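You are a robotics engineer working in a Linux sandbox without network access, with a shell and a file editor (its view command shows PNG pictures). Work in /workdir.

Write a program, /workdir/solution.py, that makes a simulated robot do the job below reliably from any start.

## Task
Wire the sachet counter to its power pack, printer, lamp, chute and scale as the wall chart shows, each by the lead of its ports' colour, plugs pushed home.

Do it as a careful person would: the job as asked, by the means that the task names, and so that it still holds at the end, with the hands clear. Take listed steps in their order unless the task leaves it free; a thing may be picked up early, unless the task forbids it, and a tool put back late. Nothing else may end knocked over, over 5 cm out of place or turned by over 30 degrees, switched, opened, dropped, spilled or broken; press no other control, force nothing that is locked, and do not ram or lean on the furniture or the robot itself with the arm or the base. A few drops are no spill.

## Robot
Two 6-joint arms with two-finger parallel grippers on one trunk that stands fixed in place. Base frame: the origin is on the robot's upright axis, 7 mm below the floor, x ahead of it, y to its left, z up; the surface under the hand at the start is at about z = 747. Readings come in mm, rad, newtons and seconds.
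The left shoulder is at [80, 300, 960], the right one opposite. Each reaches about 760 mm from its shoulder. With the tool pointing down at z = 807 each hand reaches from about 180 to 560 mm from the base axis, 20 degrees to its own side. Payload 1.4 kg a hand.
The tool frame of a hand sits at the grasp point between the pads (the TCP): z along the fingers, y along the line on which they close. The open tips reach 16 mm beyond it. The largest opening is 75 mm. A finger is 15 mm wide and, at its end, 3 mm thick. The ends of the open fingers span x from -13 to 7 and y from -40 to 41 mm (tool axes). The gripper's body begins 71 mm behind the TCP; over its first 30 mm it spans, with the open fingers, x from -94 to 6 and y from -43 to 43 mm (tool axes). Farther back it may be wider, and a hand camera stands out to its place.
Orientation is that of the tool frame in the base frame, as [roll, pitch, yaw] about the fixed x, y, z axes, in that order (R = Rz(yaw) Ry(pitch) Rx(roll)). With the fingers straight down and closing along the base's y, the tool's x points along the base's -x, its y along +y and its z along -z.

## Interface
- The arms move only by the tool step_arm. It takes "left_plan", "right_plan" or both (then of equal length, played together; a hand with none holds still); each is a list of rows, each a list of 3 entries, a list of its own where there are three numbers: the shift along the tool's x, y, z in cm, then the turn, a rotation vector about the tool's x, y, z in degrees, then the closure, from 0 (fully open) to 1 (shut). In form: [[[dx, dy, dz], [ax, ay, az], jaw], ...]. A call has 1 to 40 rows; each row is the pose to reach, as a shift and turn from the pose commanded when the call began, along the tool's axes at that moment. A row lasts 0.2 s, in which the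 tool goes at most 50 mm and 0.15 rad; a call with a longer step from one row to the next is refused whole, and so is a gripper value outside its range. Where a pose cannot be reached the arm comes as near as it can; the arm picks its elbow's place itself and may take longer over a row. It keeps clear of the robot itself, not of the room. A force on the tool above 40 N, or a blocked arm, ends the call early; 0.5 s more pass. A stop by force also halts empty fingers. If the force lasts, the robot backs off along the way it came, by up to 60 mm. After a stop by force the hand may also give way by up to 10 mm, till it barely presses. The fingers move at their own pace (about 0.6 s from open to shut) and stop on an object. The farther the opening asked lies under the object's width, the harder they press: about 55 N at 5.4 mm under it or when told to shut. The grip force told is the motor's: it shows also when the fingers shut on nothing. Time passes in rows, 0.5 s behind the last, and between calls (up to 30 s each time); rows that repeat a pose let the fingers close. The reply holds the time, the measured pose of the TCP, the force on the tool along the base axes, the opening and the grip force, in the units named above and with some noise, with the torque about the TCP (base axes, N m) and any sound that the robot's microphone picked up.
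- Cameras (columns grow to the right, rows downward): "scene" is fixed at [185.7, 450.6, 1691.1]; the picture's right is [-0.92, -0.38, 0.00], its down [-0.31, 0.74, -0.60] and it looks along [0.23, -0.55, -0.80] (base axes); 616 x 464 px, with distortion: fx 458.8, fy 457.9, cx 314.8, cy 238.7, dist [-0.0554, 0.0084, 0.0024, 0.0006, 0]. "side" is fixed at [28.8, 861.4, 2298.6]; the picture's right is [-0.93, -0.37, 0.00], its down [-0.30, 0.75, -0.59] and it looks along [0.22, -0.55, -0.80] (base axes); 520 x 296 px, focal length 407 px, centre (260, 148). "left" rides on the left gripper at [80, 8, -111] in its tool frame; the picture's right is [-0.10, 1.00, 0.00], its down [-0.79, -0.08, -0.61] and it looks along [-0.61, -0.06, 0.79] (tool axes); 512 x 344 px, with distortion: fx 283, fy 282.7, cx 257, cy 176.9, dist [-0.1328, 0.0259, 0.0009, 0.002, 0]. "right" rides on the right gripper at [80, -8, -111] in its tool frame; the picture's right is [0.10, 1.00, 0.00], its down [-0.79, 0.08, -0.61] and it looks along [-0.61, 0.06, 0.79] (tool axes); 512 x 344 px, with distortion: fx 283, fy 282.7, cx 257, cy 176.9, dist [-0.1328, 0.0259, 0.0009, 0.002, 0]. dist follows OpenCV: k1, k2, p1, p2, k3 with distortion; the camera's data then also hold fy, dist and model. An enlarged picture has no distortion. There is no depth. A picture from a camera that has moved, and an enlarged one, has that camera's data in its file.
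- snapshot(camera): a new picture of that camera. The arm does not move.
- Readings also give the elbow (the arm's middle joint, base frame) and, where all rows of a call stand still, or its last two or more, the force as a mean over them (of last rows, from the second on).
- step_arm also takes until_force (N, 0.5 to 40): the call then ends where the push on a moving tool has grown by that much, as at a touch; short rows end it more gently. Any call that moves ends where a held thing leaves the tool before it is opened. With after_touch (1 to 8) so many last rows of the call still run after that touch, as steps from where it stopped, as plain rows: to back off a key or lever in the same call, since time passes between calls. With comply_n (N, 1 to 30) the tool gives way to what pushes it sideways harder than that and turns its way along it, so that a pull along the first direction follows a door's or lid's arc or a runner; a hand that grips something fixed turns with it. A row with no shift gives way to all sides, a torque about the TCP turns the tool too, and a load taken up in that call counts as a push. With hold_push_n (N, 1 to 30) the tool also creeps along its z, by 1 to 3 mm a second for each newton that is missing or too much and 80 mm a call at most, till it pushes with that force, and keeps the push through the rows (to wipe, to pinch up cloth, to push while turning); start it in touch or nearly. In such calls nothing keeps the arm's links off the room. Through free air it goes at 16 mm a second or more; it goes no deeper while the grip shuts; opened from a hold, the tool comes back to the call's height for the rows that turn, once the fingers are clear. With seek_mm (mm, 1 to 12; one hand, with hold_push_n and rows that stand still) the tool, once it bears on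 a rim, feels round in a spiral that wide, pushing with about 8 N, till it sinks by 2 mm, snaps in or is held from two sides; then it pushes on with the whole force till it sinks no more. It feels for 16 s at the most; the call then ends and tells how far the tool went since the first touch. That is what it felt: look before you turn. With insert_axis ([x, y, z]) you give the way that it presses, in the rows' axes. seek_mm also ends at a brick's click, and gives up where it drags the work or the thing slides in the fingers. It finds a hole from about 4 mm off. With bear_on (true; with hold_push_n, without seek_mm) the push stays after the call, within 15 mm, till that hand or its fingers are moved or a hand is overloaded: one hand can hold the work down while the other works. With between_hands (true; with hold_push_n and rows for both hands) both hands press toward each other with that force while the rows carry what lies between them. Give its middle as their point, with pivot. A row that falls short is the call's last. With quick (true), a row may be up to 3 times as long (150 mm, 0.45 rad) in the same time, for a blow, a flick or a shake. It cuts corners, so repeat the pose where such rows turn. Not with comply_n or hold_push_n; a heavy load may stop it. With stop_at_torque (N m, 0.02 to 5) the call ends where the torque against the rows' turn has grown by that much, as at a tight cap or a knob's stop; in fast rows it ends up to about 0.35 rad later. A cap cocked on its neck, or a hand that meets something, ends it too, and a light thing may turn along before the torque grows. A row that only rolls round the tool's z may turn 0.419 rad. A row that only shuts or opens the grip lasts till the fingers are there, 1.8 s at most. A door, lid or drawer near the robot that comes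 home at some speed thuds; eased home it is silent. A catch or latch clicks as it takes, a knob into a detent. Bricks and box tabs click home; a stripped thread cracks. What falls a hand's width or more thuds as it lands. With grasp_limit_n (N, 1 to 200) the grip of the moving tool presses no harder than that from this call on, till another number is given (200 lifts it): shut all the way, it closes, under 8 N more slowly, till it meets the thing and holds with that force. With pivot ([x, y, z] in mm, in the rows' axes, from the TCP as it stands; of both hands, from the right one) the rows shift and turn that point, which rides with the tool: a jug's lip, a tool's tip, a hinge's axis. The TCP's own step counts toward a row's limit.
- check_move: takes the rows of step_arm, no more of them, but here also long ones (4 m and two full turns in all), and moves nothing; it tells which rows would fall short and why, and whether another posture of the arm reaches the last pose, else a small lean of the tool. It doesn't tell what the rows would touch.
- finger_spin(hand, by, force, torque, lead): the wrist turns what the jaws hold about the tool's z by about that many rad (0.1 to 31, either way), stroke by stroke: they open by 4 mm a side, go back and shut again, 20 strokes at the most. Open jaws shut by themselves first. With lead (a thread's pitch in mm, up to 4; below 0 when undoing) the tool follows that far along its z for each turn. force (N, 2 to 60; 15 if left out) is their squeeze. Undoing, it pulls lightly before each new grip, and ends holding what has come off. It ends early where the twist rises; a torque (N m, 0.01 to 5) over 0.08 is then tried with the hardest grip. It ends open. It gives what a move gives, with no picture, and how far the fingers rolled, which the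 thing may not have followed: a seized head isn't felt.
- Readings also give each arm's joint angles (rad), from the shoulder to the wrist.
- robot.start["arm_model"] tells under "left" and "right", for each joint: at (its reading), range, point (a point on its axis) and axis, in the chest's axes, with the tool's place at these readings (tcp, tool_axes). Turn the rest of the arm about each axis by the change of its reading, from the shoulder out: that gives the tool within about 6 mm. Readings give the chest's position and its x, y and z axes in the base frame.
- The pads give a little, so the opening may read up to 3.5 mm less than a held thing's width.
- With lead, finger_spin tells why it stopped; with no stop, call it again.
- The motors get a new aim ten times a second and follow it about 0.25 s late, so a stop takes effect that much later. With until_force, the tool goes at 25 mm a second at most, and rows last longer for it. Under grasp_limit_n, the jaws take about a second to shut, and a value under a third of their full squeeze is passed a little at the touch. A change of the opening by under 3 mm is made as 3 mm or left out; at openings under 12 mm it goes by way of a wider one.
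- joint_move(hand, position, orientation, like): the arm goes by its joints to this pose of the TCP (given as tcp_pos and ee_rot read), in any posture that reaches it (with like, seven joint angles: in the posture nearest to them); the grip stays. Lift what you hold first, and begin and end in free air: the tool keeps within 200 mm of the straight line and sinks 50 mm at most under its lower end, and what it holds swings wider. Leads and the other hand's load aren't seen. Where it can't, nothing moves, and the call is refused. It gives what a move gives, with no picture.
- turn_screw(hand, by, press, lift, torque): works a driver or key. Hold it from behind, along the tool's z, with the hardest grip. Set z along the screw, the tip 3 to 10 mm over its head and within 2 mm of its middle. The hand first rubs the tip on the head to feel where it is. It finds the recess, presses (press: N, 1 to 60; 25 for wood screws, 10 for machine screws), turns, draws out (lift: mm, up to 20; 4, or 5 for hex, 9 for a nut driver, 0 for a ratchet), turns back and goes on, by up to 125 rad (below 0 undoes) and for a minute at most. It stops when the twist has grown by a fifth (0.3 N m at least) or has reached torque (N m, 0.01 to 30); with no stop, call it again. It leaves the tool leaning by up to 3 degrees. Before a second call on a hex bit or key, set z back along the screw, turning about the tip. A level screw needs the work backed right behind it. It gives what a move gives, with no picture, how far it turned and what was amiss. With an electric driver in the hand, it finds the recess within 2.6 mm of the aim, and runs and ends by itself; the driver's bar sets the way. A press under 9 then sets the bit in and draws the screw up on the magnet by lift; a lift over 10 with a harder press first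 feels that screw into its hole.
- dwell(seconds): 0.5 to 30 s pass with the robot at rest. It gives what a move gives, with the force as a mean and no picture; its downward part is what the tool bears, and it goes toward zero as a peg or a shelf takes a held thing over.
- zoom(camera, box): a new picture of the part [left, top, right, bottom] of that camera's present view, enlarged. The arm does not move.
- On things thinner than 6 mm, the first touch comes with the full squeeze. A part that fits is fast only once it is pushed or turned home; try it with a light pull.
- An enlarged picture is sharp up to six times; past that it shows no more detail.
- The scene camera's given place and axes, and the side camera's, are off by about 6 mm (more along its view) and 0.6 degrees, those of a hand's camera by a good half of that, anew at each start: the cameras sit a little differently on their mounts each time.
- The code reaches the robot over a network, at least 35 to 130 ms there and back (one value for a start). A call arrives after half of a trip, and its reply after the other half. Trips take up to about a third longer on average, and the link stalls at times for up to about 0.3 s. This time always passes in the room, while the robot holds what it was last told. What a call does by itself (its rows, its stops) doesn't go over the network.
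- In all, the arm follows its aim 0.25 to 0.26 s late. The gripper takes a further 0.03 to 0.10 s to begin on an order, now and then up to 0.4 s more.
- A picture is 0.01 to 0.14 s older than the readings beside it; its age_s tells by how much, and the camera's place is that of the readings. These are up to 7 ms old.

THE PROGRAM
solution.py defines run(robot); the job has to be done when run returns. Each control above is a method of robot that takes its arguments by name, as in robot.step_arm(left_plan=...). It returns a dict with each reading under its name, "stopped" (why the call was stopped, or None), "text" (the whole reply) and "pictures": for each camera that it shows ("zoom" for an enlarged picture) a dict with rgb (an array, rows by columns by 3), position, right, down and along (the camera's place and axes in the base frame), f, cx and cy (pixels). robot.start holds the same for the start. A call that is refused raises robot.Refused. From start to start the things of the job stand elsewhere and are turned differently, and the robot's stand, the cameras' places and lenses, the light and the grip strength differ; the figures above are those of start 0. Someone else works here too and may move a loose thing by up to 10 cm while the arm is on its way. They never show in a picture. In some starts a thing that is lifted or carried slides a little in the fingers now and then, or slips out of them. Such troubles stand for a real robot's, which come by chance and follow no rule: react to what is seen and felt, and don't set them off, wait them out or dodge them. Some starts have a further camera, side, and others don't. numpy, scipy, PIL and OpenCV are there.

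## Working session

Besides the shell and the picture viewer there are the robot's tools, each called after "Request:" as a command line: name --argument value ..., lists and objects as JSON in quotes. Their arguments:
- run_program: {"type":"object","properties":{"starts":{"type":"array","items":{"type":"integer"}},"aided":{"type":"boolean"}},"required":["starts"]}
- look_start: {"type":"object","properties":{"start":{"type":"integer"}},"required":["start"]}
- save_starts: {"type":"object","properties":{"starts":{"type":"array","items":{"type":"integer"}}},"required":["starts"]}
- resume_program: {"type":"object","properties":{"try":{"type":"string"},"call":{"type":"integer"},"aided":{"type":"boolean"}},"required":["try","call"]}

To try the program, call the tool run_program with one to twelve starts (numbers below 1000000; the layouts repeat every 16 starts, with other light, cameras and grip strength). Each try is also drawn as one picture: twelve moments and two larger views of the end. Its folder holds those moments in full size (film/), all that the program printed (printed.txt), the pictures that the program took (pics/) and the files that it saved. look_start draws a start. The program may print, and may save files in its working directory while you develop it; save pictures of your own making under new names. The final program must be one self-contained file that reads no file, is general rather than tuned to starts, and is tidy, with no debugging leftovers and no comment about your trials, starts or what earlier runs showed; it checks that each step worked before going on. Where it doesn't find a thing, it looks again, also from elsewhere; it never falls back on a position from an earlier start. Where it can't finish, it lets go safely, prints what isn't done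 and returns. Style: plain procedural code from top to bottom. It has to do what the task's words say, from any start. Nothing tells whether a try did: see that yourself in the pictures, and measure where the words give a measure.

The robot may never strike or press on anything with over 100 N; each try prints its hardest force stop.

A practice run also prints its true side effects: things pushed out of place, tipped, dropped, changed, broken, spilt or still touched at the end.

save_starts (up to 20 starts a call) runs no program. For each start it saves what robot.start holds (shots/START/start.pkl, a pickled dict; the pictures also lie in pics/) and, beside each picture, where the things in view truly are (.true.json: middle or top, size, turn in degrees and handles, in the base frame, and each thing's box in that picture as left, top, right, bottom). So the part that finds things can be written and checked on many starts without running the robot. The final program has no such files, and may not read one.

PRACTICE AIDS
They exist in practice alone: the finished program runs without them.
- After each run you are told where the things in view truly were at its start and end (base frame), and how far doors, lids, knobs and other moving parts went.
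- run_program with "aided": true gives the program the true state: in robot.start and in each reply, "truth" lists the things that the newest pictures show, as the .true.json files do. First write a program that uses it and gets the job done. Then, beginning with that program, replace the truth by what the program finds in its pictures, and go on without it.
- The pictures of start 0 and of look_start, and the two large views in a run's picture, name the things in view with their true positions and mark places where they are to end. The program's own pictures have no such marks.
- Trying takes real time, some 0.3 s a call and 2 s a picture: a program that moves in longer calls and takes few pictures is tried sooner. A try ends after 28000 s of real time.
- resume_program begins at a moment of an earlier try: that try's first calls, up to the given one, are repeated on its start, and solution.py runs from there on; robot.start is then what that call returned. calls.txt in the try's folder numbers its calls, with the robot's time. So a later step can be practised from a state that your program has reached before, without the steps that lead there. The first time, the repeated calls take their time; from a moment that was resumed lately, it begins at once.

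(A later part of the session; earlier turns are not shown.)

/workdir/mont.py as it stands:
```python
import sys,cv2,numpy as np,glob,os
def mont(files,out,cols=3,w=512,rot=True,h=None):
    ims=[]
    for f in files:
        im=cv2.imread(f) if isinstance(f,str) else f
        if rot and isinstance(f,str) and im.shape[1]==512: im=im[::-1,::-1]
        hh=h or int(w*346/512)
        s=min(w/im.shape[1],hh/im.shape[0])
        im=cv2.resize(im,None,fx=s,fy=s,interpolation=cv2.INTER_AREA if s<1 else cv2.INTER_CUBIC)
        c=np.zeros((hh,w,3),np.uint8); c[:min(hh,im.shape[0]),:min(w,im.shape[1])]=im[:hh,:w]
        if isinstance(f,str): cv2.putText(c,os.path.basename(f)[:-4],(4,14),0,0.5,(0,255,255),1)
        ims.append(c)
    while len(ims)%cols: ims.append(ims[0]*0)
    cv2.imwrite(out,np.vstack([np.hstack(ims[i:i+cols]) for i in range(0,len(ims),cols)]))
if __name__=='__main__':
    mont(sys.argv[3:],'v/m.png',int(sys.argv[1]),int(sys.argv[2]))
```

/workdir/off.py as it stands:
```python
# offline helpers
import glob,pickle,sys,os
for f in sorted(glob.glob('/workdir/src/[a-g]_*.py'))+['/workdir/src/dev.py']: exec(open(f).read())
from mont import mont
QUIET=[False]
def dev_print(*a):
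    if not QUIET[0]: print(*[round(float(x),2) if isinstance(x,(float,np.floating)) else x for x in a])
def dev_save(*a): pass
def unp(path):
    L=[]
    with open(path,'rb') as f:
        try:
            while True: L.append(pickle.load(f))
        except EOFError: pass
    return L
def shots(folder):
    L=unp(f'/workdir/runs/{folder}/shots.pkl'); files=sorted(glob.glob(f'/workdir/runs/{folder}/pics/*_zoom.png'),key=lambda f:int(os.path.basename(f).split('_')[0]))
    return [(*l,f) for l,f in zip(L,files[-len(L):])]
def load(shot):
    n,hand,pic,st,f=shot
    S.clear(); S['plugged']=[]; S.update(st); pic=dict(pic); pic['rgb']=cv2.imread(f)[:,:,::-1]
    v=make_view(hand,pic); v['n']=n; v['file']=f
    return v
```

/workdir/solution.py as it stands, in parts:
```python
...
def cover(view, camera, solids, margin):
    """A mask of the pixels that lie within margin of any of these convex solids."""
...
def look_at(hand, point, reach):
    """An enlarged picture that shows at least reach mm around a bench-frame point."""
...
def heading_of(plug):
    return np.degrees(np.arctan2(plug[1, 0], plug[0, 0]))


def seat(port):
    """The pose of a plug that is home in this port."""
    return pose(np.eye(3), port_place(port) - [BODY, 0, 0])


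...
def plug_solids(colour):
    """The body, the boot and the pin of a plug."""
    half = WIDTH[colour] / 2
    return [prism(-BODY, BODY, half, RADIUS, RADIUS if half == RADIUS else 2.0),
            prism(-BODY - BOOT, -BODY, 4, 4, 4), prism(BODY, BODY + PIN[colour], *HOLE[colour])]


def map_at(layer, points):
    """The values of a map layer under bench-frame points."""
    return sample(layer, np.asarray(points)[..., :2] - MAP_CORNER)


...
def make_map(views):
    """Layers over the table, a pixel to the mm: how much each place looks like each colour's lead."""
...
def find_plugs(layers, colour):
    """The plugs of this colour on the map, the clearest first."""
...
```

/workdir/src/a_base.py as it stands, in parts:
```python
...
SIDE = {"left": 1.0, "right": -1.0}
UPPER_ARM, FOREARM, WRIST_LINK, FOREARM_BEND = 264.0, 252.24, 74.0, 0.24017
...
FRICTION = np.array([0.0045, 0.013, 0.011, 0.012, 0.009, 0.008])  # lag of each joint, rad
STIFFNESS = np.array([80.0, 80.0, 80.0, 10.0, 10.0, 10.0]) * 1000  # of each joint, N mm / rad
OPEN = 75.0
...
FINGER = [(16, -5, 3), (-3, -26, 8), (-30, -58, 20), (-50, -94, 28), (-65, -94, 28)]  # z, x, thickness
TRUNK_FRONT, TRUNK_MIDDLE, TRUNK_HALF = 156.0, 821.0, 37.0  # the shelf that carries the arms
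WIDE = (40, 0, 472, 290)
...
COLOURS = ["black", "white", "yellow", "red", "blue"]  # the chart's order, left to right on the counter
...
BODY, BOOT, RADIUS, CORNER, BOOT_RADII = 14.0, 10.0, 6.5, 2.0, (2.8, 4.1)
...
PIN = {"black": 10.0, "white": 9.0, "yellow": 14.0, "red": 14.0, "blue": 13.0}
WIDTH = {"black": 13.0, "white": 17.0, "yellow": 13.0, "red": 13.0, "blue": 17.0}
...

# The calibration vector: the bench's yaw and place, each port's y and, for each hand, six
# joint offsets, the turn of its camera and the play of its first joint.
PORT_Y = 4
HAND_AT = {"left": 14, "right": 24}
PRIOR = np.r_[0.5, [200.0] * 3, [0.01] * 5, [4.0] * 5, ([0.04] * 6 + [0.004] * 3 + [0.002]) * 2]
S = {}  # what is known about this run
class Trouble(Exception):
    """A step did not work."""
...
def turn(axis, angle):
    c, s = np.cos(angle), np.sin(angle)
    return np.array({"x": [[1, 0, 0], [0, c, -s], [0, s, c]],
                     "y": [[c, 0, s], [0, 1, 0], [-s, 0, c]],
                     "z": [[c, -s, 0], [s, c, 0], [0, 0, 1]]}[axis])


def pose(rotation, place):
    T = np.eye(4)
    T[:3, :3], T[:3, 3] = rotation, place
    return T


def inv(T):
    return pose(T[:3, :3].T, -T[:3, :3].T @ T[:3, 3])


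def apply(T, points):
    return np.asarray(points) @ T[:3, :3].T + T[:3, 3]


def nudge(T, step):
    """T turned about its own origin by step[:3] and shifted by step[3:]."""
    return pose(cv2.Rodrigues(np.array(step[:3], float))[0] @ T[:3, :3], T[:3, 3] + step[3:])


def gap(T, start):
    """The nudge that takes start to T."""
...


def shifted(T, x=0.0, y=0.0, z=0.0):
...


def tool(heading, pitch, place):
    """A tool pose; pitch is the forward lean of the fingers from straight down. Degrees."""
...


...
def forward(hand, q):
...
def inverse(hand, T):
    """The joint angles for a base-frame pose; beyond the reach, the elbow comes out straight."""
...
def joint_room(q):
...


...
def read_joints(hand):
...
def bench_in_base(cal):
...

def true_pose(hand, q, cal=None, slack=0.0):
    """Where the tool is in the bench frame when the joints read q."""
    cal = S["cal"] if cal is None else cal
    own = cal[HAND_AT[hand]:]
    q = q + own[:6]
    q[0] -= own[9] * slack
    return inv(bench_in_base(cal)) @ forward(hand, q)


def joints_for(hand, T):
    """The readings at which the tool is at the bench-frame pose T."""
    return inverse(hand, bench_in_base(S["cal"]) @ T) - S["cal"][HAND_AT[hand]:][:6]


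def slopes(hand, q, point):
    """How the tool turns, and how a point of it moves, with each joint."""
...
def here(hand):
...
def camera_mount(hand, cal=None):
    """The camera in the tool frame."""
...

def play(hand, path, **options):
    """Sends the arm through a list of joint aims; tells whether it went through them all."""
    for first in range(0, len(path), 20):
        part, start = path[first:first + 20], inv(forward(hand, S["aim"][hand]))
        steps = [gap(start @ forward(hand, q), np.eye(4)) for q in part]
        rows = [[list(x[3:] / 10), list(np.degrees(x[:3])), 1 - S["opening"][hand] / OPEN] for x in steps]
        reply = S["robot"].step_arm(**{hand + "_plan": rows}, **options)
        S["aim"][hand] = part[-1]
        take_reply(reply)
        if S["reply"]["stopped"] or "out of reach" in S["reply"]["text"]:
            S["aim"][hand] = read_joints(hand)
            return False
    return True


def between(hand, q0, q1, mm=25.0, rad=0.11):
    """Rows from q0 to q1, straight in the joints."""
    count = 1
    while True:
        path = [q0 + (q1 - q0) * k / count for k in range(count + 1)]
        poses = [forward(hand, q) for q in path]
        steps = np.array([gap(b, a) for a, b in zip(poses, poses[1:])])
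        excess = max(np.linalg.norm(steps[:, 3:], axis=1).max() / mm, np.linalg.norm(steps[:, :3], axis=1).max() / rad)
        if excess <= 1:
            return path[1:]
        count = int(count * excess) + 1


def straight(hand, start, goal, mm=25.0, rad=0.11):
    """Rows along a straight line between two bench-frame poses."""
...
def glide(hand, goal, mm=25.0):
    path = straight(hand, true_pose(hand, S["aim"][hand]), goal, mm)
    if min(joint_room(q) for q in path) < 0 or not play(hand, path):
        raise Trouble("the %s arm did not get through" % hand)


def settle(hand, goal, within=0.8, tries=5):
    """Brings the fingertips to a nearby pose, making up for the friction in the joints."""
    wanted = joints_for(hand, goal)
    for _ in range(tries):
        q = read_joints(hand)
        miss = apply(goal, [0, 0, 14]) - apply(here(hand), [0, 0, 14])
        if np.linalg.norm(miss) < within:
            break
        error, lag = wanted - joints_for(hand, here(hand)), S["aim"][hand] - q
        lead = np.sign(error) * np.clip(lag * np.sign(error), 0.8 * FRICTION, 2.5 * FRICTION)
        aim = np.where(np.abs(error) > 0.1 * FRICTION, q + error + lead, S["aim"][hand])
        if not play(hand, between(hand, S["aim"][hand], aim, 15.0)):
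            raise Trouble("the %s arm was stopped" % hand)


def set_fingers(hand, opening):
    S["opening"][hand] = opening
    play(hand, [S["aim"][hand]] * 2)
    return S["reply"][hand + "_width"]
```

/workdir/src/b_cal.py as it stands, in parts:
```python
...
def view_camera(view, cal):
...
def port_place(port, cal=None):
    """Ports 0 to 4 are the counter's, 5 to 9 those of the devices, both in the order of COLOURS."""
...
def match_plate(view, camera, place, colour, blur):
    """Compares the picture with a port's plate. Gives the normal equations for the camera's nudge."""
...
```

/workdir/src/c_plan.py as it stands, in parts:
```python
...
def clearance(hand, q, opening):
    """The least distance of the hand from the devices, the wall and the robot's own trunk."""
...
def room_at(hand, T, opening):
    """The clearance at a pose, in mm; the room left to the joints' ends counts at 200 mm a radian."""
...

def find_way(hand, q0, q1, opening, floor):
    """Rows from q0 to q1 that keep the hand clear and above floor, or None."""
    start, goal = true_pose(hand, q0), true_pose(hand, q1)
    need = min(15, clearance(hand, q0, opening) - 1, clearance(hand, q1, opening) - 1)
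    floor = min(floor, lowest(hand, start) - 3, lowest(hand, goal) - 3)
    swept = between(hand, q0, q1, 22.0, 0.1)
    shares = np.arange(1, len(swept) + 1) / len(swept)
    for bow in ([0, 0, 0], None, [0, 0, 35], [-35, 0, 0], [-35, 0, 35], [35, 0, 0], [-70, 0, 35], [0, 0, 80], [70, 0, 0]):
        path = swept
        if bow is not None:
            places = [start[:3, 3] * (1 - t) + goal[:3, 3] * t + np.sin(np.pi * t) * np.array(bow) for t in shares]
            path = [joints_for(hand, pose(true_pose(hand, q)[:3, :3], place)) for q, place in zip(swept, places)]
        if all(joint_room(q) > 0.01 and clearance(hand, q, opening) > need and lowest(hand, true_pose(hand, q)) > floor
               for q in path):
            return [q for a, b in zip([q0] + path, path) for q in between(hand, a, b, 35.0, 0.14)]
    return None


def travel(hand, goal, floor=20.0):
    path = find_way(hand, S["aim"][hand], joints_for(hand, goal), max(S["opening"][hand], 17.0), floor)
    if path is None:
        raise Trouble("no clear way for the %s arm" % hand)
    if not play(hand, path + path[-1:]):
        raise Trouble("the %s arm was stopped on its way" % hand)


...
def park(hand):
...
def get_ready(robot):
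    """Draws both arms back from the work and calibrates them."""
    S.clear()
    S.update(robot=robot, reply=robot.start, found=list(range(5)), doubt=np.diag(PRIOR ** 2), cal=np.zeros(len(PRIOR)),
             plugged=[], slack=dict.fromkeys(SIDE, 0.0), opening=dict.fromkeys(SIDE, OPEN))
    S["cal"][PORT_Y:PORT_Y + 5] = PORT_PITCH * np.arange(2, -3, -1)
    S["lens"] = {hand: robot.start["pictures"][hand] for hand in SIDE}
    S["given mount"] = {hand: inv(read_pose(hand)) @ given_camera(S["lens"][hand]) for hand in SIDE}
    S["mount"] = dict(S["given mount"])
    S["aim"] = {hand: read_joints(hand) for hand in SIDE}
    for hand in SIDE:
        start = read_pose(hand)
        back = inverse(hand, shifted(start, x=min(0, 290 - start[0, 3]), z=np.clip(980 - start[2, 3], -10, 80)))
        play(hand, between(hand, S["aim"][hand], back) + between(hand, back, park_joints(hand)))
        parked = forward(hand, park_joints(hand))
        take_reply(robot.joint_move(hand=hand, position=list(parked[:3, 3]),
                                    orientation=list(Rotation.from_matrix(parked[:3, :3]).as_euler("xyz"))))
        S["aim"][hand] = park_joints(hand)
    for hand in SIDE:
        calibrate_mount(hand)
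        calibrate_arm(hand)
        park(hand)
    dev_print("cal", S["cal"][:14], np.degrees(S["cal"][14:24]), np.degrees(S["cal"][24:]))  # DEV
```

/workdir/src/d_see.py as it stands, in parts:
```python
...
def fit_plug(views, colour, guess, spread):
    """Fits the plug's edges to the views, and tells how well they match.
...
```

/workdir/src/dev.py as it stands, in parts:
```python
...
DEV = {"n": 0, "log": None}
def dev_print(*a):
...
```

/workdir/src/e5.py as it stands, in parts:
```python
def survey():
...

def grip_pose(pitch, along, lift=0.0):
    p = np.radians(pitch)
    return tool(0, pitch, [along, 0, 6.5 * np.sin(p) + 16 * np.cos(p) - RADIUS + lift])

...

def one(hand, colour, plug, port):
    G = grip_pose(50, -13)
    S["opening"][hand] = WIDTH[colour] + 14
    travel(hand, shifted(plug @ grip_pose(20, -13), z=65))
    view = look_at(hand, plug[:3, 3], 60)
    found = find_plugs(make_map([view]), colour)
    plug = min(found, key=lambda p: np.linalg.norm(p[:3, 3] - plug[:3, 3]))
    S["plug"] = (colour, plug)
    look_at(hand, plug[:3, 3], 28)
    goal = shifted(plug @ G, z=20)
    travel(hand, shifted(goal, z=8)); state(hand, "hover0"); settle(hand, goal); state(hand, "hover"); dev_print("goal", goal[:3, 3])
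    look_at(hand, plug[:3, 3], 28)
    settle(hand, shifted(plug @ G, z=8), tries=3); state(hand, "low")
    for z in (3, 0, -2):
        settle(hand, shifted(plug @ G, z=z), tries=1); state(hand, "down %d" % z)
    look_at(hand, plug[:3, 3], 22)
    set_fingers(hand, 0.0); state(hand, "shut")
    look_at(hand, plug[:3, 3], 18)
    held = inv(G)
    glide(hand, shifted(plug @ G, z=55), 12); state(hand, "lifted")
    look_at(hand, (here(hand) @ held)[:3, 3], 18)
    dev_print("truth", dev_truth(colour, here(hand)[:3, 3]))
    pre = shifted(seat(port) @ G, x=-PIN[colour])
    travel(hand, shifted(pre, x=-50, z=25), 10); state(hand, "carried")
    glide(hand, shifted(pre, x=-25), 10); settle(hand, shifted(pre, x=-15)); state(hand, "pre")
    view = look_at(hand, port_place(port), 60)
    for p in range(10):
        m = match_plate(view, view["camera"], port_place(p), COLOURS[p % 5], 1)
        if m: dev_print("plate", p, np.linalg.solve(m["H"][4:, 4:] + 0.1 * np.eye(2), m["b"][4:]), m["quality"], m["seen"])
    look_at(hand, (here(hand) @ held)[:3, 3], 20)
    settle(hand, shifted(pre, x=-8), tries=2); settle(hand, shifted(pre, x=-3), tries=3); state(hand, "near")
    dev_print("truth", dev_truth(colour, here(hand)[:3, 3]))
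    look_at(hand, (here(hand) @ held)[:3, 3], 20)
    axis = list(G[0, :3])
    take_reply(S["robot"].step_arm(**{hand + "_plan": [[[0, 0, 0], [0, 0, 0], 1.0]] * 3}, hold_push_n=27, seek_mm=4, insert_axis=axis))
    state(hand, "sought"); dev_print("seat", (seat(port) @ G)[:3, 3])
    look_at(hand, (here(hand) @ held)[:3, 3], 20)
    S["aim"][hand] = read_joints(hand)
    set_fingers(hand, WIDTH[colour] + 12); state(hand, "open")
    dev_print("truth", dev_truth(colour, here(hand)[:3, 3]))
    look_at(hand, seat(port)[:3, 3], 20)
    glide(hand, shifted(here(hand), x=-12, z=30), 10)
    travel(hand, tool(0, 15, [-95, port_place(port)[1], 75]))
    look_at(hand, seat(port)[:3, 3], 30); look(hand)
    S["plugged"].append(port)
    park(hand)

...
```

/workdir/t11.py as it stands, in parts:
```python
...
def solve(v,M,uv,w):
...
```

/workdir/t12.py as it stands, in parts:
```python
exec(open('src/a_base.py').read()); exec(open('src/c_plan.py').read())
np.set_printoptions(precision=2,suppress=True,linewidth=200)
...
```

View /workdir/v/m.png

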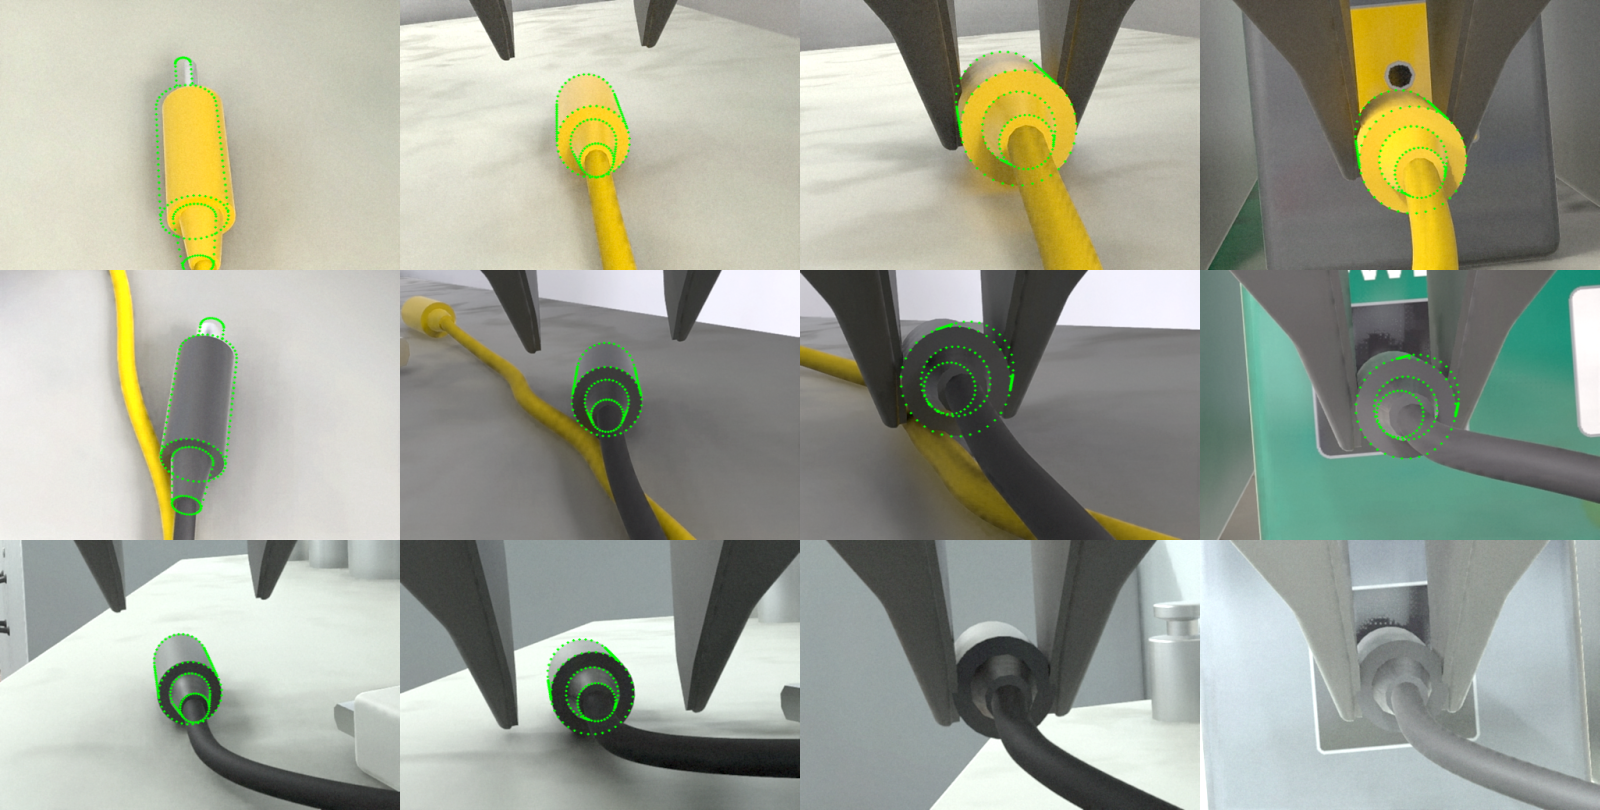

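```bash
cd /workdir; export OMP_NUM_THREADS=1 OPENBLAS_NUM_THREADS=1
cat > t16.py <<'E'
exec(open('off.py').read())
QUIET[0]=True
D={}
for r,zt in [('009_start0',753),('009_start10',737),('009_start5',748),('009_start14',751)]:
    L=shots(r); L=[s for s in L if abs(s[2]['f']-L[2][2]['f'])<25 and s[0]<60]
    V=[load(s) for s in L]; cal=S['cal'].copy(); obs=[]
    for v in V:
        cam=c0=view_camera(v,cal); P=np.diag(np.array([.01,.02,.01,3,3,3.])**-2)
        for blur in (2,1,0,0):
            ms=[m for m in (match_plate(v,cam,port_place(p),COLOURS[p%5],blur) for p in S['found']) if m and m['seen']>.5 and m['quality']>.6]
            if len(ms)<2: break
            H=sum(m['H'] for m in ms); cam=nudge(cam,np.linalg.solve(H+P,sum(m['b'] for m in ms)-P@gap(cam,c0)))
        else: obs.append((v['hand'],v['q'],v['slack'],cam,H))
    D[r]=(cal,S['mount'],obs,zt+33.5); print(r,len(obs),cal[3],zt+33.5)
pickle.dump(D,open('v/obs.pkl','wb'))
E
python3 t16.py; cat > t17.py <<'E'
exec(open('off.py').read())
D=pickle.load(open('v/obs.pkl','rb'))
def loads(hand,q):
    a=np.array([q[1],q[1]+q[2]-FOREARM_BEND,q[1]+q[2]+q[3]]); s=np.sin(a)
    t4=s[2]*(0.5+0.5*np.sin(q[4]))-0.2*np.cos(a[2]); t3=0.3*t4+s[1]; t2=t3+1.5*s[0]
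    return np.array([t2,t3,t4])
for mode in ['none','sag','sag+z','z']:
  for r,(cal,mount,obs,zt) in D.items():
    S['mount']=mount
    W=[np.linalg.cholesky(np.linalg.inv(np.linalg.inv(H+1e-6*np.eye(6))+np.diag([.001,.002,.001,.25,.25,.35])**2)).T for *_,H in obs]
    def res(x):
        c=x[:34]; e=x[34:]; out=[c[14:]/PRIOR[14:],(c[4:14]-cal[4:14]),e/(0.05 if 'sag' in mode else 1e-6),[(c[3]-zt)*('z' in mode)/0.5]]
        for (h,q,sl,cam,H),w in zip(obs,W):
            qq=q.copy(); qq[1:4]+=e*loads(h,q)
            out.append(w@gap(true_pose(h,qq,c,sl)@camera_mount(h,c),cam))
        return np.concatenate(out)
    f=least_squares(res,np.r_[cal,0,0,0],x_scale='jac')
    print(mode,r,round(f.cost,1),'dz',round(f.x[3]-zt,1),'sag',f.x[34:]*1000,np.degrees(f.x[14:20]),np.degrees(f.x[24:30]))
E
python3 t17.py
```

```text
009_start0 20 782.2511848700818 786.5
009_start10 23 765.0943709882253 770.5
009_start5 22 773.1534052065559 781.5
009_start14 21 777.8147836892207 784.5
none 009_start0 130.3 dz -4.9 sag [ 0.  0. -0.] [-1.05  0.41  0.33 -1.89 -2.22 -1.75] [-0.28  0.28  0.03 -2.3  -1.   -0.69]
none 009_start10 88.3 dz -8.0 sag [0. 0. 0.] [ 0.06  0.78  0.25 -0.29  0.41  0.37] [-1.07  1.53 -0.47  0.59 -2.65 -1.48]
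none 009_start5 57.2 dz -10.3 sag [0. 0. 0.] [ 0.87  1.48 -0.16 -1.92 -0.76 -2.34] [-0.39  1.29  0.34  0.07  1.15 -1.4 ]
none 009_start14 92.0 dz -7.6 sag [0. 0. 0.] [-0.54  1.24  0.09 -0.23 -2.63 -1.93] [-0.55  1.16  0.07  0.48 -0.15 -0.89]
sag 009_start0 97.4 dz -2.4 sag [5.76 5.25 6.42] [-1.03 -0.51  0.01 -1.8  -2.11 -1.52] [-0.2  -0.58 -0.17 -2.33 -0.92 -0.55]
sag 009_start10 64.5 dz -6.3 sag [3.24 7.85 7.89] [ 0.19  0.27 -0.23 -0.36  0.45  0.43] [-1.07  0.73 -0.56  0.3  -2.62 -1.43]
sag 009_start5 44.7 dz -8.8 sag [3.03 3.96 6.18] [ 0.9   0.99 -0.37 -2.01 -0.71 -2.27] [-0.35  0.79  0.15 -0.02  1.2  -1.35]
sag 009_start14 67.0 dz -5.8 sag [3.86 7.65 7.45] [-0.52  0.62 -0.38 -0.27 -2.57 -1.83] [-0.5   0.54 -0.28  0.33 -0.09 -0.85]
sag+z 009_start0 102.0 dz -0.9 sag [6.88 4.13 7.91] [-1.05 -0.8   0.04 -1.69 -2.11 -1.46] [-0.21 -0.85 -0.2  -2.17 -0.92 -0.53]
sag+z 009_start10 94.6 dz -2.4 sag [ 6.11  5.09 11.07] [ 0.16 -0.54 -0.22  0.11  0.42  0.55] [-1.07 -0.11 -0.37  0.48 -2.6  -1.4 ]
sag+z 009_start5 106.3 dz -3.5 sag [ 7.06 -0.22 10.5 ] [ 0.83 -0.1  -0.29 -1.49 -0.73 -2.11] [-0.38 -0.26  0.14  0.57  1.21 -1.26]
sag+z 009_start14 93.2 dz -2.3 sag [ 6.47  4.87 10.91] [-0.56 -0.08 -0.33  0.03 -2.58 -1.74] [-0.52 -0.12 -0.31  0.7  -0.08 -0.81]
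z 009_start0 155.0 dz -2.5 sag [0. 0. 0.] [-1.12  0.12  0.26 -1.68 -2.26 -1.71] [-0.33  0.02 -0.15 -2.   -1.04 -0.71]
z 009_start10 151.2 dz -3.9 sag [0. 0. 0.] [-0.11  0.19  0.14  0.22  0.35  0.48] [-1.09  1.17 -0.7   0.86 -2.67 -1.55]
z 009_start5 163.6 dz -5.2 sag [0. 0. 0.] [ 0.73  0.85 -0.36 -1.36 -0.86 -2.26] [-0.5   0.68  0.05  0.67  1.05 -1.39]
z 009_start14 150.3 dz -3.8 sag [0. 0. 0.] [-0.64  0.79 -0.04  0.13 -2.68 -1.87] [-0.64  0.73 -0.16  0.92 -0.21 -0.91]
```

```bash
cd /workdir; export OMP_NUM_THREADS=1 OPENBLAS_NUM_THREADS=1
python3 - <<'E'
s=open('src/a_base.py').read()
s=s.replace('''def true_pose(hand''','''def sag(q):
    """How far the arm's own weight bends it beyond the readings."""
    upper, fore, lean = q[1], q[1] + q[2] - FOREARM_BEND, q[1] + q[2] + q[3]
    wrist = np.sin(lean) * (1 + np.sin(q[4])) / 2 - 0.2 * np.cos(lean)
    elbow = 0.3 * wrist + np.sin(fore)
    return np.array([0, 0.0055 * (elbow + 1.5 * np.sin(upper)), 0.0055 * elbow, 0.008 * wrist, 0, 0])


def true_pose(hand''',1)
s=s.replace("    q = q + own[:6]\n","    q = q + own[:6] + sag(q)\n")
s=s.replace('''    return inverse(hand, bench_in_base(S["cal"]) @ T) - S["cal"][HAND_AT[hand]:][:6]
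''','''    q = inverse(hand, bench_in_base(S["cal"]) @ T) - S["cal"][HAND_AT[hand]:][:6]
    return q - sag(q)
''')
a=s.index('def settle'); b=s.index('def set_fingers')
s=s[:a]+'''def steer(hand, goal, point):
    """One move of a point of the tool to a nearby pose.

    A joint sticks until its aim is well ahead and then jumps, so each one either stays or makes
    at least that jump. How far the joints trail their aims is learnt on the way.
    """
    q, offset, weight = read_joints(hand), pose(np.eye(3), point), np.array([45, 45, 45, 1, 1, 1])
    J, miss = weight[:, None] * slopes(hand, q, point), weight * gap(goal @ offset, here(hand) @ offset)
    scatter = (0.25 * FRICTION * np.linalg.norm(J, axis=0)) ** 2
    options = []
    for moving in list(itertools.product((0, 1), repeat=6))[1:]:
        step = np.linalg.lstsq(J * moving, miss, rcond=None)[0]
        options.append(np.sign(step) * np.maximum(np.abs(step), 0.7 * FRICTION) * moving)
    step = min(options, key=lambda step: np.sum((J @ step - miss) ** 2) + scatter @ (step != 0))
    sides, trail = ((step > 0).astype(int), np.arange(6)), S["trail"][hand]
    aim = q + step + np.sign(step) * trail[sides]
    go(hand, between(hand, S["aim"][hand], aim, 15.0))
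    lag = np.clip((aim - read_joints(hand)) * np.sign(step), 0.3 * FRICTION, 2.2 * FRICTION)
    dev_print("    steer", (step * 1000).round(), ((read_joints(hand) - q) * 1000).round(), gap(here(hand) @ offset, goal @ offset) * [57, 57, 57, 1, 1, 1])  # DEV
    return sides, (lag - trail[sides]) * (step != 0)


def settle(hand, goal, point, within, tries=5):
    """Brings a point of the tool to its place in a nearby pose, in free air."""
    for _ in range(tries):
        if np.linalg.norm((apply(goal, point) - apply(here(hand), point)) / within) < 1:
            break
        sides, surprise = steer(hand, goal, point)
        S["trail"][hand][sides] += 0.3 * surprise


def press(hand, T, point, force):
    """Holds the pose T while a point of the tool presses on what it touches with a force, in N."""
    q = joints_for(hand, T)
    aim = q + slopes(hand, q, point)[3:].T @ force / STIFFNESS
    go(hand, between(hand, S["aim"][hand], aim, 12.0) + [aim] * 2)


'''+s[b:]
s=s.replace('''def between(''','''def go(hand, path):
    if min(joint_room(q) for q in path) < -0.01 or not play(hand, path):
        raise Trouble("the %s arm did not get through" % hand)


def between(''')
s=s.replace('''    path = straight(hand, true_pose(hand, S["aim"][hand]), goal, mm)
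    if min(joint_room(q) for q in path) < 0 or not play(hand, path):
        raise Trouble("the %s arm did not get through" % hand)
''','''    go(hand, straight(hand, true_pose(hand, S["aim"][hand]), goal, mm))
''')
s=s.replace("TRUNK_FRONT, TRUNK_MIDDLE, TRUNK_HALF = 156.0, 821.0, 37.0","TRUNK_FRONT, TRUNK_MIDDLE, TRUNK_HALF = 156.0, 821.0, 37.0")
s=s.replace('''
# The calibration vector''','''LEAN = 42.0  # the hand's pitch for plugging in: less, and it meets the counter; more, the table
TIPS = np.array([2.0, 0.0, 14.0])

# The calibration vector''')
open('src/a_base.py','w').write(s)
s=open('src/c_plan.py').read()
s=s.replace('''    S["mount"] = dict(''','''    S["trail"] = {hand: 0.85 * np.array([FRICTION, FRICTION]) for hand in SIDE}
    S["mount"] = dict(''')
s=s.replace('''               for q in path):
            return [q for a, b in zip([q0] + path, path) for q in between(hand, a, b, 35.0, 0.14)]
''','''               for q in path) and allowed(hand, path):
            return [q for a, b in zip([q0] + path, path) for q in between(hand, a, b, 35.0, 0.14)]
''')
s=s.replace('''def find_way''','''def allowed(hand, path):
    """Asks the robot whether the arm would get through these joint aims."""
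    rows = rows_for(hand, path[::-1 - len(path) // 40][::-1])
    text = S["robot"].check_move(**{hand + "_plan": rows})["text"]
    dev_check(hand, path, text)  # DEV
    return "fall short" not in text


def find_way''')
s=s.replace('''    if not play(hand, path + path[-1:]):
        raise Trouble("the %s arm was stopped on its way" % hand)
''','''    go(hand, path + path[-1:])
''')
open('src/c_plan.py','w').write(s)
s=open('src/a_base.py').read()
s=s.replace('''def play(hand''','''def rows_for(hand, path):
    start = inv(forward(hand, S["aim"][hand]))
    steps = [gap(start @ forward(hand, q), np.eye(4)) for q in path]
    return [[list(x[3:] / 10), list(np.degrees(x[:3])), 1 - S["opening"][hand] / OPEN] for x in steps]


def play(hand''')
s=s.replace('''        part, start = path[first:first + 20], inv(forward(hand, S["aim"][hand]))
        steps = [gap(start @ forward(hand, q), np.eye(4)) for q in part]
        rows = [[list(x[3:] / 10), list(np.degrees(x[:3])), 1 - S["opening"][hand] / OPEN] for x in steps]
        reply = S["robot"].step_arm(**{hand + "_plan": rows}, **options)
''','''        part = path[first:first + 20]
        reply = S["robot"].step_arm(**{hand + "_plan": rows_for(hand, part)})
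''').replace("def play(hand, path, **options)","def play(hand, path)")
open('src/a_base.py','w').write(s)
open('src/dev.py','a').write('''def dev_check(hand, path, text):
    DEV["n"] += 1
    if "fall short" in text or DEV["n"] < 14: dev_print("   check", text[:200], [int(clearance(hand, q, 17)) for q in path])
''')
E
cat > src/e_grip.py <<'E'
# ---------------------------------------------------------------- taking a plug

def grip_pose(pitch, along, lift=0.0):
    """The tool in the plug's frame, with the fingers' lowest corner lift above the plug's underside."""
    angle = np.radians(pitch)
    return tool(0, pitch, [along, 0, 6.5 * np.sin(angle) + 16 * np.cos(angle) - RADIUS + lift])


def sight_plug(hand, colour, guess, spread, reach):
    """Takes a close picture of a plug; gives its pose, the match and the line of sight."""
    view = look_at(hand, guess[:3, 3], reach)
    plug, match = fit_plug([view], colour, guess, spread)
    ray = plug[:3, 3] - view["camera"][:3, 3]
    return plug, match, ray / np.linalg.norm(ray)


def take(hand, colour, plug, grip):
    """Grips a plug that lies on the table and lifts it. Gives its pose in the tool frame."""
    S["opening"][hand] = WIDTH[colour] + 12
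    travel(hand, shifted(plug @ grip_pose(15, -13), z=65))
    found = find_plugs(make_map([look_at(hand, plug[:3, 3], 70)]), colour)
    plug = min(found, key=lambda p: np.linalg.norm(p[:3, 3] - plug[:3, 3]))
    above, match, steep = sight_plug(hand, colour, plug, [0.1, 2, 4, 2.5, 1.5, 0.1], 30)
    travel(hand, shifted(above @ grip, z=26))
    plug, match, flat = sight_plug(hand, colour, above, [3, 3, 1.5, 0.1, 2, 3.5], 26)
    plug[:3, 3] += flat * np.linalg.lstsq(np.c_[flat, steep], above[:3, 3] - plug[:3, 3], rcond=None)[0][0]
    dev_print("plug at", plug[:3, 3], heading_of(plug), "tilt", np.degrees(np.arcsin(plug[2, 0])))  # DEV
    goal = pose(turn("z", np.radians(heading_of(plug))), plug[:3, 3]) @ grip
    settle(hand, shifted(goal, z=16), TIPS, [1.8, 1.8, 4])
    steer(hand, shifted(goal, z=2), TIPS)
    settle(hand, shifted(goal, z=1), TIPS, [2, 2, 4], 2)
    press(hand, goal, TIPS, [0, 0, -3.5])
    dev_print("down", gap(here(hand), goal) * [57, 57, 57, 1, 1, 1])  # DEV
    width = set_fingers(hand, 0.0)
    along = apply(inv(here(hand) @ inv(grip)), plug[:3, 3])[0]
    glide(hand, shifted(goal, z=40), 12)
    held = inv(grip) @ pose(np.eye(3), [along, 0, 0])
    plug, match, _ = sight_plug(hand, colour, here(hand) @ held, [1.5, 3, 0.8, 1, 0.5, 1.5], 19)
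    dev_print("taken", width, along)  # DEV
    return inv(here(hand)) @ plug


# ---------------------------------------------------------------- plugging in

def sight_port(hand, port, hidden):
    """How the bench frame has to be moved so that the plates near this port are where the hand sees them."""
    view = look_at(hand, port_place(port), 70)
    solids = [apply(seat(other), solid) for other in S["plugged"] for solid in plug_solids(COLOURS[other % 5])[:2]]
    view["free"] *= 1 - cover(view, view["camera"], solids + hidden, 1.5)
    arm = np.eye(6)
    arm[3:, :3] = np.cross(np.eye(3), port_place(port) - view["camera"][:3, 3]).T
    prior, camera = arm.T @ np.diag(np.array([0.008, 0.008, 0.008, 3, 2, 2]) ** -2.0) @ arm, view["camera"]
    for blur in (3, 2, 2, 1, 1, 0, 0):
        plates = {other: match_plate(view, camera, port_place(other), COLOURS[other % 5], blur) for other in range(10)}
        plates = {other: plate for other, plate in plates.items()
                  if plate and plate["quality"] > (0.25 if blur else 0.6) and (other % 5 or blur < 3)}
        share = {other: 1.0 if other == port else 0.2 for other in plates}
        H = prior + sum(share[other] * plate["H"] for other, plate in plates.items())
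        b = sum(share[other] * plate["b"] for other, plate in plates.items()) - prior @ gap(camera, view["camera"])
        camera = nudge(camera, np.linalg.solve(H, b))
    error = view["camera"] @ inv(camera)
    dev_print("  port", port, gap(error @ seat(port), seat(port)) * [57, 57, 57, 1, 1, 1], {k: round(p["quality"], 2) for k, p in plates.items()})  # DEV
    return error


E
python3 - <<'E'
s=open('/workdir/src/e5.py').read()
a=s.index('def grip_pose')
open('/workdir/src/e8.py','w').write(s[:a]+'''def one(hand, colour, plug, port):
    G = grip_pose(LEAN, -13.5)
    held = take(hand, colour, plug, G)
    travel(hand, shifted(seat(port) @ G, x=-60, z=20), 10)
    glide(hand, shifted(seat(port) @ inv(held), x=-36, z=-4), 10)
    plug, match, _ = sight_plug(hand, colour, here(hand) @ held, [1, 3, 0.5, 0.7, 0.4, 1.0], 19)
    held = inv(here(hand)) @ plug
    err = sight_port(hand, port, [apply(plug, s) for s in plug_solids(colour)])
    mouth = shifted(err @ seat(port), x=-PIN[colour]) @ inv(held)
    tip = apply(held, [BODY + PIN[colour], 0, 0])
    where = lambda: apply(here(hand), tip) - apply(mouth, tip)
    force = lambda: turn("z", -S["cal"][0]) @ S["reply"][hand + "_wrist_force"]
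    rng = np.random.default_rng(3)
    for k in range(16):
        off = rng.normal(0, 1.3, 2) * (0 < k < 9)
        settle(hand, shifted(mouth, -3, *off), tip, [2, 0.9, 0.9]); a = where()
        steer(hand, shifted(mouth, 2, *off), tip); b = where()
        press(hand, shifted(mouth, b[0], *b[1:]), tip, [6, 0, 0]); c = where()
        press(hand, shifted(mouth, c[0], *c[1:]), tip, [6, 0, 0]); d = where()
        dev_print("PECK", colour, off, a, b, c, d, force())
        if k >= 9 and d[0] > 0.6 * PIN[colour]: break
        press(hand, shifted(mouth, d[0] - 1, *d[1:]), tip, [0, 0, 0])
        glide(hand, shifted(mouth, -12, *d[1:]), 6)
        if where()[0] > 4: dev_print("stuck in", where(), force()); break
    for F in (10, 15, 20, 25, 30):
        d = where(); press(hand, shifted(mouth, *d), tip, [F, 0, 0]); dev_print("PUSH", F, where(), force(), gap(here(hand), mouth)[:3] * 57)
        if "snap" in S["reply"]["text"]: break
    sight_plug(hand, colour, here(hand) @ held, [1, 3, 0.5, 1.7, 0.4, 1.0], 19)
    press(hand, shifted(mouth, PIN[colour]), tip, [0, 0, 0]); dev_print("REST", where(), force())
    set_fingers(hand, WIDTH[colour] + 12)
    glide(hand, shifted(here(hand), x=-12, z=30), 10)
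    travel(hand, tool(0, 12, [-85, port_place(port)[1], 70]))
    err = sight_port(hand, port, [apply(seat(port), s) for s in plug_solids(colour)[:2]])
    sight_plug(hand, colour, err @ seat(port), [1, 1, 1, 3, 0.3, 0.3], 30)
    S["plugged"].append(port)
    park(hand)

def run(robot):
    get_ready(robot)
    G = grip_pose(LEAN, -13.5)
    for _ in range(3):
        L, plugs = survey()
        options = []
        for i, colour in enumerate(COLOURS):
            ports = sorted([p for p in (i, i + 5) if p not in S["plugged"]], key=lambda p: port_place(p)[1])
            for plug, port in zip(sorted(plugs[colour][:len(ports)], key=lambda p: p[1, 3]), ports):
                free = 1 - max(map_at(L[c], apply(plug, [[x, y, 0] for x in range(-25, 12, 3) for y in range(-20, 21, 2)])).max() for c in COLOURS[1:] if c != colour)
                for hand in SIDE:
                    room = min(room_at(hand, plug @ G, 30), room_at(hand, seat(port) @ G, 13) + 25, room_at(hand, shifted(plug @ grip_pose(15, -13), z=65), 30))
                    if room > 8 and len(ports) == 2: options.append((min(room, 20) + 100 * free + 15 * (colour in ("white", "blue")), hand, colour, plug, port))
        best = max(options, key=lambda o: o[0]); dev_print("choose", best[1], best[2], best[3][:3, 3], best[4], len(options))
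        one(*best[1:])
''')
E
cat src/[a-e]_*.py src/dev.py src/e8.py > solution.py
```

```text
(no output)
```

Request:
run_program --starts '[0,6,11,3]' --aided true

```text
start 0: the program crashed; ended at 672 s after 610 calls; force stops 0; side effects: power lead b is still touched; lamp lead is still touched; picture: runs/013_start0/film.png
truly, at the start (base frame, mm): black lead middle [291.0, 24.0, 750.0]; black plug middle [366.0, 216.0, 753.0], turned -2.0 degrees; black plug middle [212.0, -173.0, 753.0], turned 161.0 degrees; white lead middle [375.0, 27.0, 749.0]; white plug middle [389.0, 238.0, 753.0], turned 11.0 degrees; white plug middle [320.0, -181.0, 753.0], turned 169.0 degrees; yellow lead middle [230.0, -98.0, 750.0]; yellow plug middle [181.0, -308.0, 753.0], turned 180.0 degrees; red lead middle [397.0, -138.0, 749.0]; red plug middle [445.0, 74.0, 753.0], turned -13.0 degrees; red plug middle [375.0, -354.0, 753.0], turned -180.0 degrees; blue lead middle [286.0, -120.0, 749.0]; blue plug middle [343.0, 85.0, 753.0], turned -8.0 degrees; blue plug middle [281.0, -327.0, 753.0], turned -162.0 degrees; large check weight middle [531.0, 323.0, 779.0], turned -12.0 degrees; large check weight middle [541.0, 376.0, 779.0], turned -12.0 degrees
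truly, at the end (base frame, mm): black lead middle [324.0, 176.0, 755.0]; black plug middle [390.0, 316.0, 753.0], turned -43.0 degrees; black plug middle [440.0, 53.0, 784.0], turned -103.0 degrees; white lead middle [393.0, 27.0, 749.0]; white plug middle [390.0, 237.0, 753.0], turned 12.0 degrees; white plug middle [325.0, -172.0, 753.0], turned 156.0 degrees; yellow lead middle [398.0, 19.0, 768.0]; yellow plug middle [446.0, -54.0, 787.0], turned -102.0 degrees; yellow plug middle [357.0, -81.0, 756.0], turned -150.0 degrees; red lead middle [397.0, -138.0, 749.0]; red plug middle [445.0, 74.0, 753.0], turned -13.0 degrees; red plug middle [375.0, -354.0, 753.0], turned -180.0 degrees; blue lead middle [313.0, -143.0, 755.0]; blue plug middle [420.0, -149.0, 787.0], turned -107.0 degrees; blue plug middle [281.0, -315.0, 753.0], turned -175.0 degrees; large check weight middle [531.0, 323.0, 779.0], turned -12.0 degrees
Traceback (most recent call last):
  File "solution.py", line 1124, in run
    one(*best[1:])
    ~~~^^^^^^^^^^^
  File "solution.py", line 1098, in one
    d = where(); press(hand, shifted(mouth, *d), tip, [F, 0, 0]); dev_print("PUSH", F, where(), force(), gap(here(hand), mouth)[:3] * 57)
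                 ~~~~~^^^^^^^^^^^^^^^^^^^^^^^^^^^^^^^^^^^^^^^^^^
  File "solution.py", line 291, in press
    go(hand, between(hand, S["aim"][hand], aim, 12.0) + [aim] * 2)
    ~~^^^^^^^^^^^^^^^^^^^^^^^^^^^^^^^^^^^^^^^^^^^^^^^^^^^^^^^^^^^^
  File "solution.py", line 229, in go
    raise Trouble("the %s arm did not get through" % hand)
<run_path>.Trouble: the left arm did not get through

start 6: the program crashed; ended at 284 s after 272 calls; force stops 0; side effects: printer lead b is still touched; picture: runs/013_start6/film.png
truly, at the start (base frame, mm): black lead middle [436.0, 150.0, 747.0]; black plug middle [407.0, 349.0, 749.0], turned -25.0 degrees; black plug middle [536.0, -37.0, 749.0], turned -146.0 degrees; white lead middle [377.0, 47.0, 748.0]; white plug middle [362.0, 240.0, 749.0], turned 6.0 degrees; white plug middle [485.0, -115.0, 749.0], turned -121.0 degrees; yellow lead middle [280.0, 48.0, 746.0]; yellow plug middle [280.0, 248.0, 749.0], turned -41.0 degrees; yellow plug middle [368.0, -147.0, 749.0], turned -145.0 degrees; red lead middle [479.0, 2.0, 746.0]; red plug middle [361.0, 181.0, 752.0], turned 44.0 degrees; red plug middle [543.0, -203.0, 749.0], turned -167.0 degrees; blue lead middle [376.0, 21.0, 745.0]; blue plug middle [333.0, 232.0, 749.0], turned 19.0 degrees; blue plug middle [411.0, -193.0, 749.0], turned -168.0 degrees; large check weight middle [438.0, 487.0, 775.0], turned 13.0 degrees
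truly, at the end (base frame, mm): black lead middle [436.0, 150.0, 747.0]; black plug middle [406.0, 349.0, 749.0], turned -25.0 degrees; black plug middle [536.0, -37.0, 749.0], turned -146.0 degrees; white lead middle [372.0, 114.0, 755.0]; white plug middle [367.0, 242.0, 749.0], turned 4.0 degrees; white plug middle [499.0, 138.0, 780.0], turned -77.0 degrees; yellow lead middle [280.0, 48.0, 746.0]; yellow plug middle [280.0, 248.0, 749.0], turned -41.0 degrees; yellow plug middle [368.0, -147.0, 749.0], turned -145.0 degrees; red lead middle [478.0, 2.0, 746.0]; red plug middle [360.0, 181.0, 753.0], turned 43.0 degrees; blue lead middle [376.0, 21.0, 745.0]; blue plug middle [333.0, 232.0, 749.0], turned 19.0 degrees; blue plug middle [411.0, -193.0, 749.0], turned -168.0 degrees; large check weight middle [438.0, 487.0, 775.0], turned 13.0 degrees; large check weight middle [425.0, 539.0, 775.0], turned 13.0 degrees
Traceback (most recent call last):
  File "solution.py", line 1124, in run
    one(*best[1:])
    ~~~^^^^^^^^^^^
  File "solution.py", line 1098, in one
    d = where(); press(hand, shifted(mouth, *d), tip, [F, 0, 0]); dev_print("PUSH", F, where(), force(), gap(here(hand), mouth)[:3] * 57)
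                 ~~~~~^^^^^^^^^^^^^^^^^^^^^^^^^^^^^^^^^^^^^^^^^^
  File "solution.py", line 291, in press
    go(hand, between(hand, S["aim"][hand], aim, 12.0) + [aim] * 2)
    ~~^^^^^^^^^^^^^^^^^^^^^^^^^^^^^^^^^^^^^^^^^^^^^^^^^^^^^^^^^^^^
  File "solution.py", line 229, in go
    raise Trouble("the %s arm did not get through" % hand)
<run_path>.Trouble: the right arm did not get through

start 11: the program crashed; ended at 283 s after 248 calls; force stops 0; side effects: power lead a is still touched; picture: runs/013_start11/film.png
truly, at the start (base frame, mm): black lead middle [384.0, 93.0, 746.0]; black plug middle [364.0, 287.0, 749.0], turned -18.0 degrees; black plug middle [351.0, -115.0, 750.0], turned 157.0 degrees; white lead middle [438.0, 28.0, 745.0]; white plug middle [438.0, 221.0, 750.0], turned -29.0 degrees; white plug middle [419.0, -183.0, 749.0], turned 162.0 degrees; yellow lead middle [281.0, -45.0, 745.0]; yellow plug middle [254.0, 169.0, 749.0], turned -11.0 degrees; yellow plug middle [312.0, -260.0, 749.0], turned -170.0 degrees; red lead middle [503.0, -73.0, 745.0]; red plug middle [506.0, 145.0, 749.0], turned -1.0 degrees; red plug middle [501.0, -291.0, 749.0], turned 178.0 degrees; blue lead middle [380.0, -7.0, 746.0]; blue plug middle [408.0, 208.0, 750.0], turned -12.0 degrees; blue plug middle [374.0, -224.0, 749.0], turned -180.0 degrees; large check weight middle [511.0, 410.0, 775.0], turned 2.0 degrees
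truly, at the end (base frame, mm): black lead middle [406.0, 155.0, 759.0]; black plug middle [486.0, 321.0, 789.0], turned -88.0 degrees; black plug middle [360.0, -52.0, 749.0], turned 162.0 degrees; white lead middle [438.0, 28.0, 745.0]; white plug middle [438.0, 221.0, 750.0], turned -29.0 degrees; white plug middle [419.0, -183.0, 749.0], turned 162.0 degrees; yellow lead middle [281.0, -45.0, 745.0]; yellow plug middle [254.0, 169.0, 749.0], turned -11.0 degrees; yellow plug middle [312.0, -260.0, 749.0], turned -170.0 degrees; red lead middle [503.0, -73.0, 745.0]; red plug middle [506.0, 145.0, 749.0], turned -1.0 degrees; red plug middle [501.0, -291.0, 749.0], turned 178.0 degrees; blue lead middle [384.0, 0.0, 746.0]; blue plug middle [410.0, 215.0, 749.0], turned -6.0 degrees; blue plug middle [374.0, -216.0, 749.0], turned -180.0 degrees; large check weight middle [511.0, 410.0, 775.0], turned 2.0 degrees
Traceback (most recent call last):
  File "solution.py", line 1124, in run
    one(*best[1:])
    ~~~^^^^^^^^^^^
  File "solution.py", line 1098, in one
    d = where(); press(hand, shifted(mouth, *d), tip, [F, 0, 0]); dev_print("PUSH", F, where(), force(), gap(here(hand), mouth)[:3] * 57)
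                 ~~~~~^^^^^^^^^^^^^^^^^^^^^^^^^^^^^^^^^^^^^^^^^^
  File "solution.py", line 291, in press
    go(hand, between(hand, S["aim"][hand], aim, 12.0) + [aim] * 2)
    ~~^^^^^^^^^^^^^^^^^^^^^^^^^^^^^^^^^^^^^^^^^^^^^^^^^^^^^^^^^^^^
  File "solution.py", line 229, in go
    raise Trouble("the %s arm did not get through" % hand)
<run_path>.Trouble: the left arm did not get through

start 3: the program crashed; ended at 278 s after 262 calls; force stops 0; side effects: scale lead a is still touched; picture: runs/013_start3/film.png
truly, at the start (base frame, mm): black lead middle [333.0, 90.0, 744.0]; black plug middle [360.0, 302.0, 746.0], turned -11.0 degrees; black plug middle [370.0, -116.0, 746.0], turned -155.0 degrees; white lead middle [404.0, -65.0, 742.0]; white plug middle [380.0, 145.0, 746.0], turned 21.0 degrees; white plug middle [372.0, -276.0, 746.0], turned 169.0 degrees; yellow lead middle [260.0, -65.0, 742.0]; yellow plug middle [211.0, 146.0, 746.0], turned 10.0 degrees; yellow plug middle [276.0, -278.0, 746.0], turned 171.0 degrees; red lead middle [433.0, 51.0, 742.0]; red plug middle [424.0, 264.0, 746.0], turned -9.0 degrees; red plug middle [472.0, -161.0, 746.0], turned -173.0 degrees; blue lead middle [313.0, -58.0, 742.0]; blue plug middle [299.0, 156.0, 746.0], turned 18.0 degrees; blue plug middle [301.0, -274.0, 746.0], turned 179.0 degrees; large check weight middle [460.0, 400.0, 771.0], turned 2.0 degrees
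truly, at the end (base frame, mm): black lead middle [335.0, 90.0, 742.0]; black plug middle [359.0, 303.0, 746.0], turned -12.0 degrees; black plug middle [369.0, -119.0, 746.0], turned -157.0 degrees; white lead middle [404.0, -65.0, 742.0]; white plug middle [380.0, 145.0, 746.0], turned 21.0 degrees; white plug middle [372.0, -276.0, 746.0], turned 169.0 degrees; yellow lead middle [253.0, -67.0, 742.0]; yellow plug middle [211.0, 146.0, 746.0], turned 10.0 degrees; yellow plug middle [273.0, -282.0, 746.0], turned -176.0 degrees; red lead middle [433.0, 51.0, 742.0]; red plug middle [424.0, 264.0, 746.0], turned -9.0 degrees; red plug middle [472.0, -161.0, 746.0], turned -173.0 degrees; blue lead middle [313.0, -217.0, 752.0]; blue plug middle [446.0, -92.0, 777.0], turned -87.0 degrees; blue plug middle [295.0, -420.0, 746.0], turned -173.0 degrees; large check weight middle [460.0, 400.0, 771.0], turned 2.0 degrees
Traceback (most recent call last):
  File "solution.py", line 1124, in run
    one(*best[1:])
    ~~~^^^^^^^^^^^
  File "solution.py", line 1098, in one
    d = where(); press(hand, shifted(mouth, *d), tip, [F, 0, 0]); dev_print("PUSH", F, where(), force(), gap(here(hand), mouth)[:3] * 57)
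                 ~~~~~^^^^^^^^^^^^^^^^^^^^^^^^^^^^^^^^^^^^^^^^^^
  File "solution.py", line 291, in press
    go(hand, between(hand, S["aim"][hand], aim, 12.0) + [aim] * 2)
    ~~^^^^^^^^^^^^^^^^^^^^^^^^^^^^^^^^^^^^^^^^^^^^^^^^^^^^^^^^^^^^
  File "solution.py", line 229, in go
    raise Trouble("the %s arm did not get through" % hand)
<run_path>.Trouble: the right arm did not get through
```

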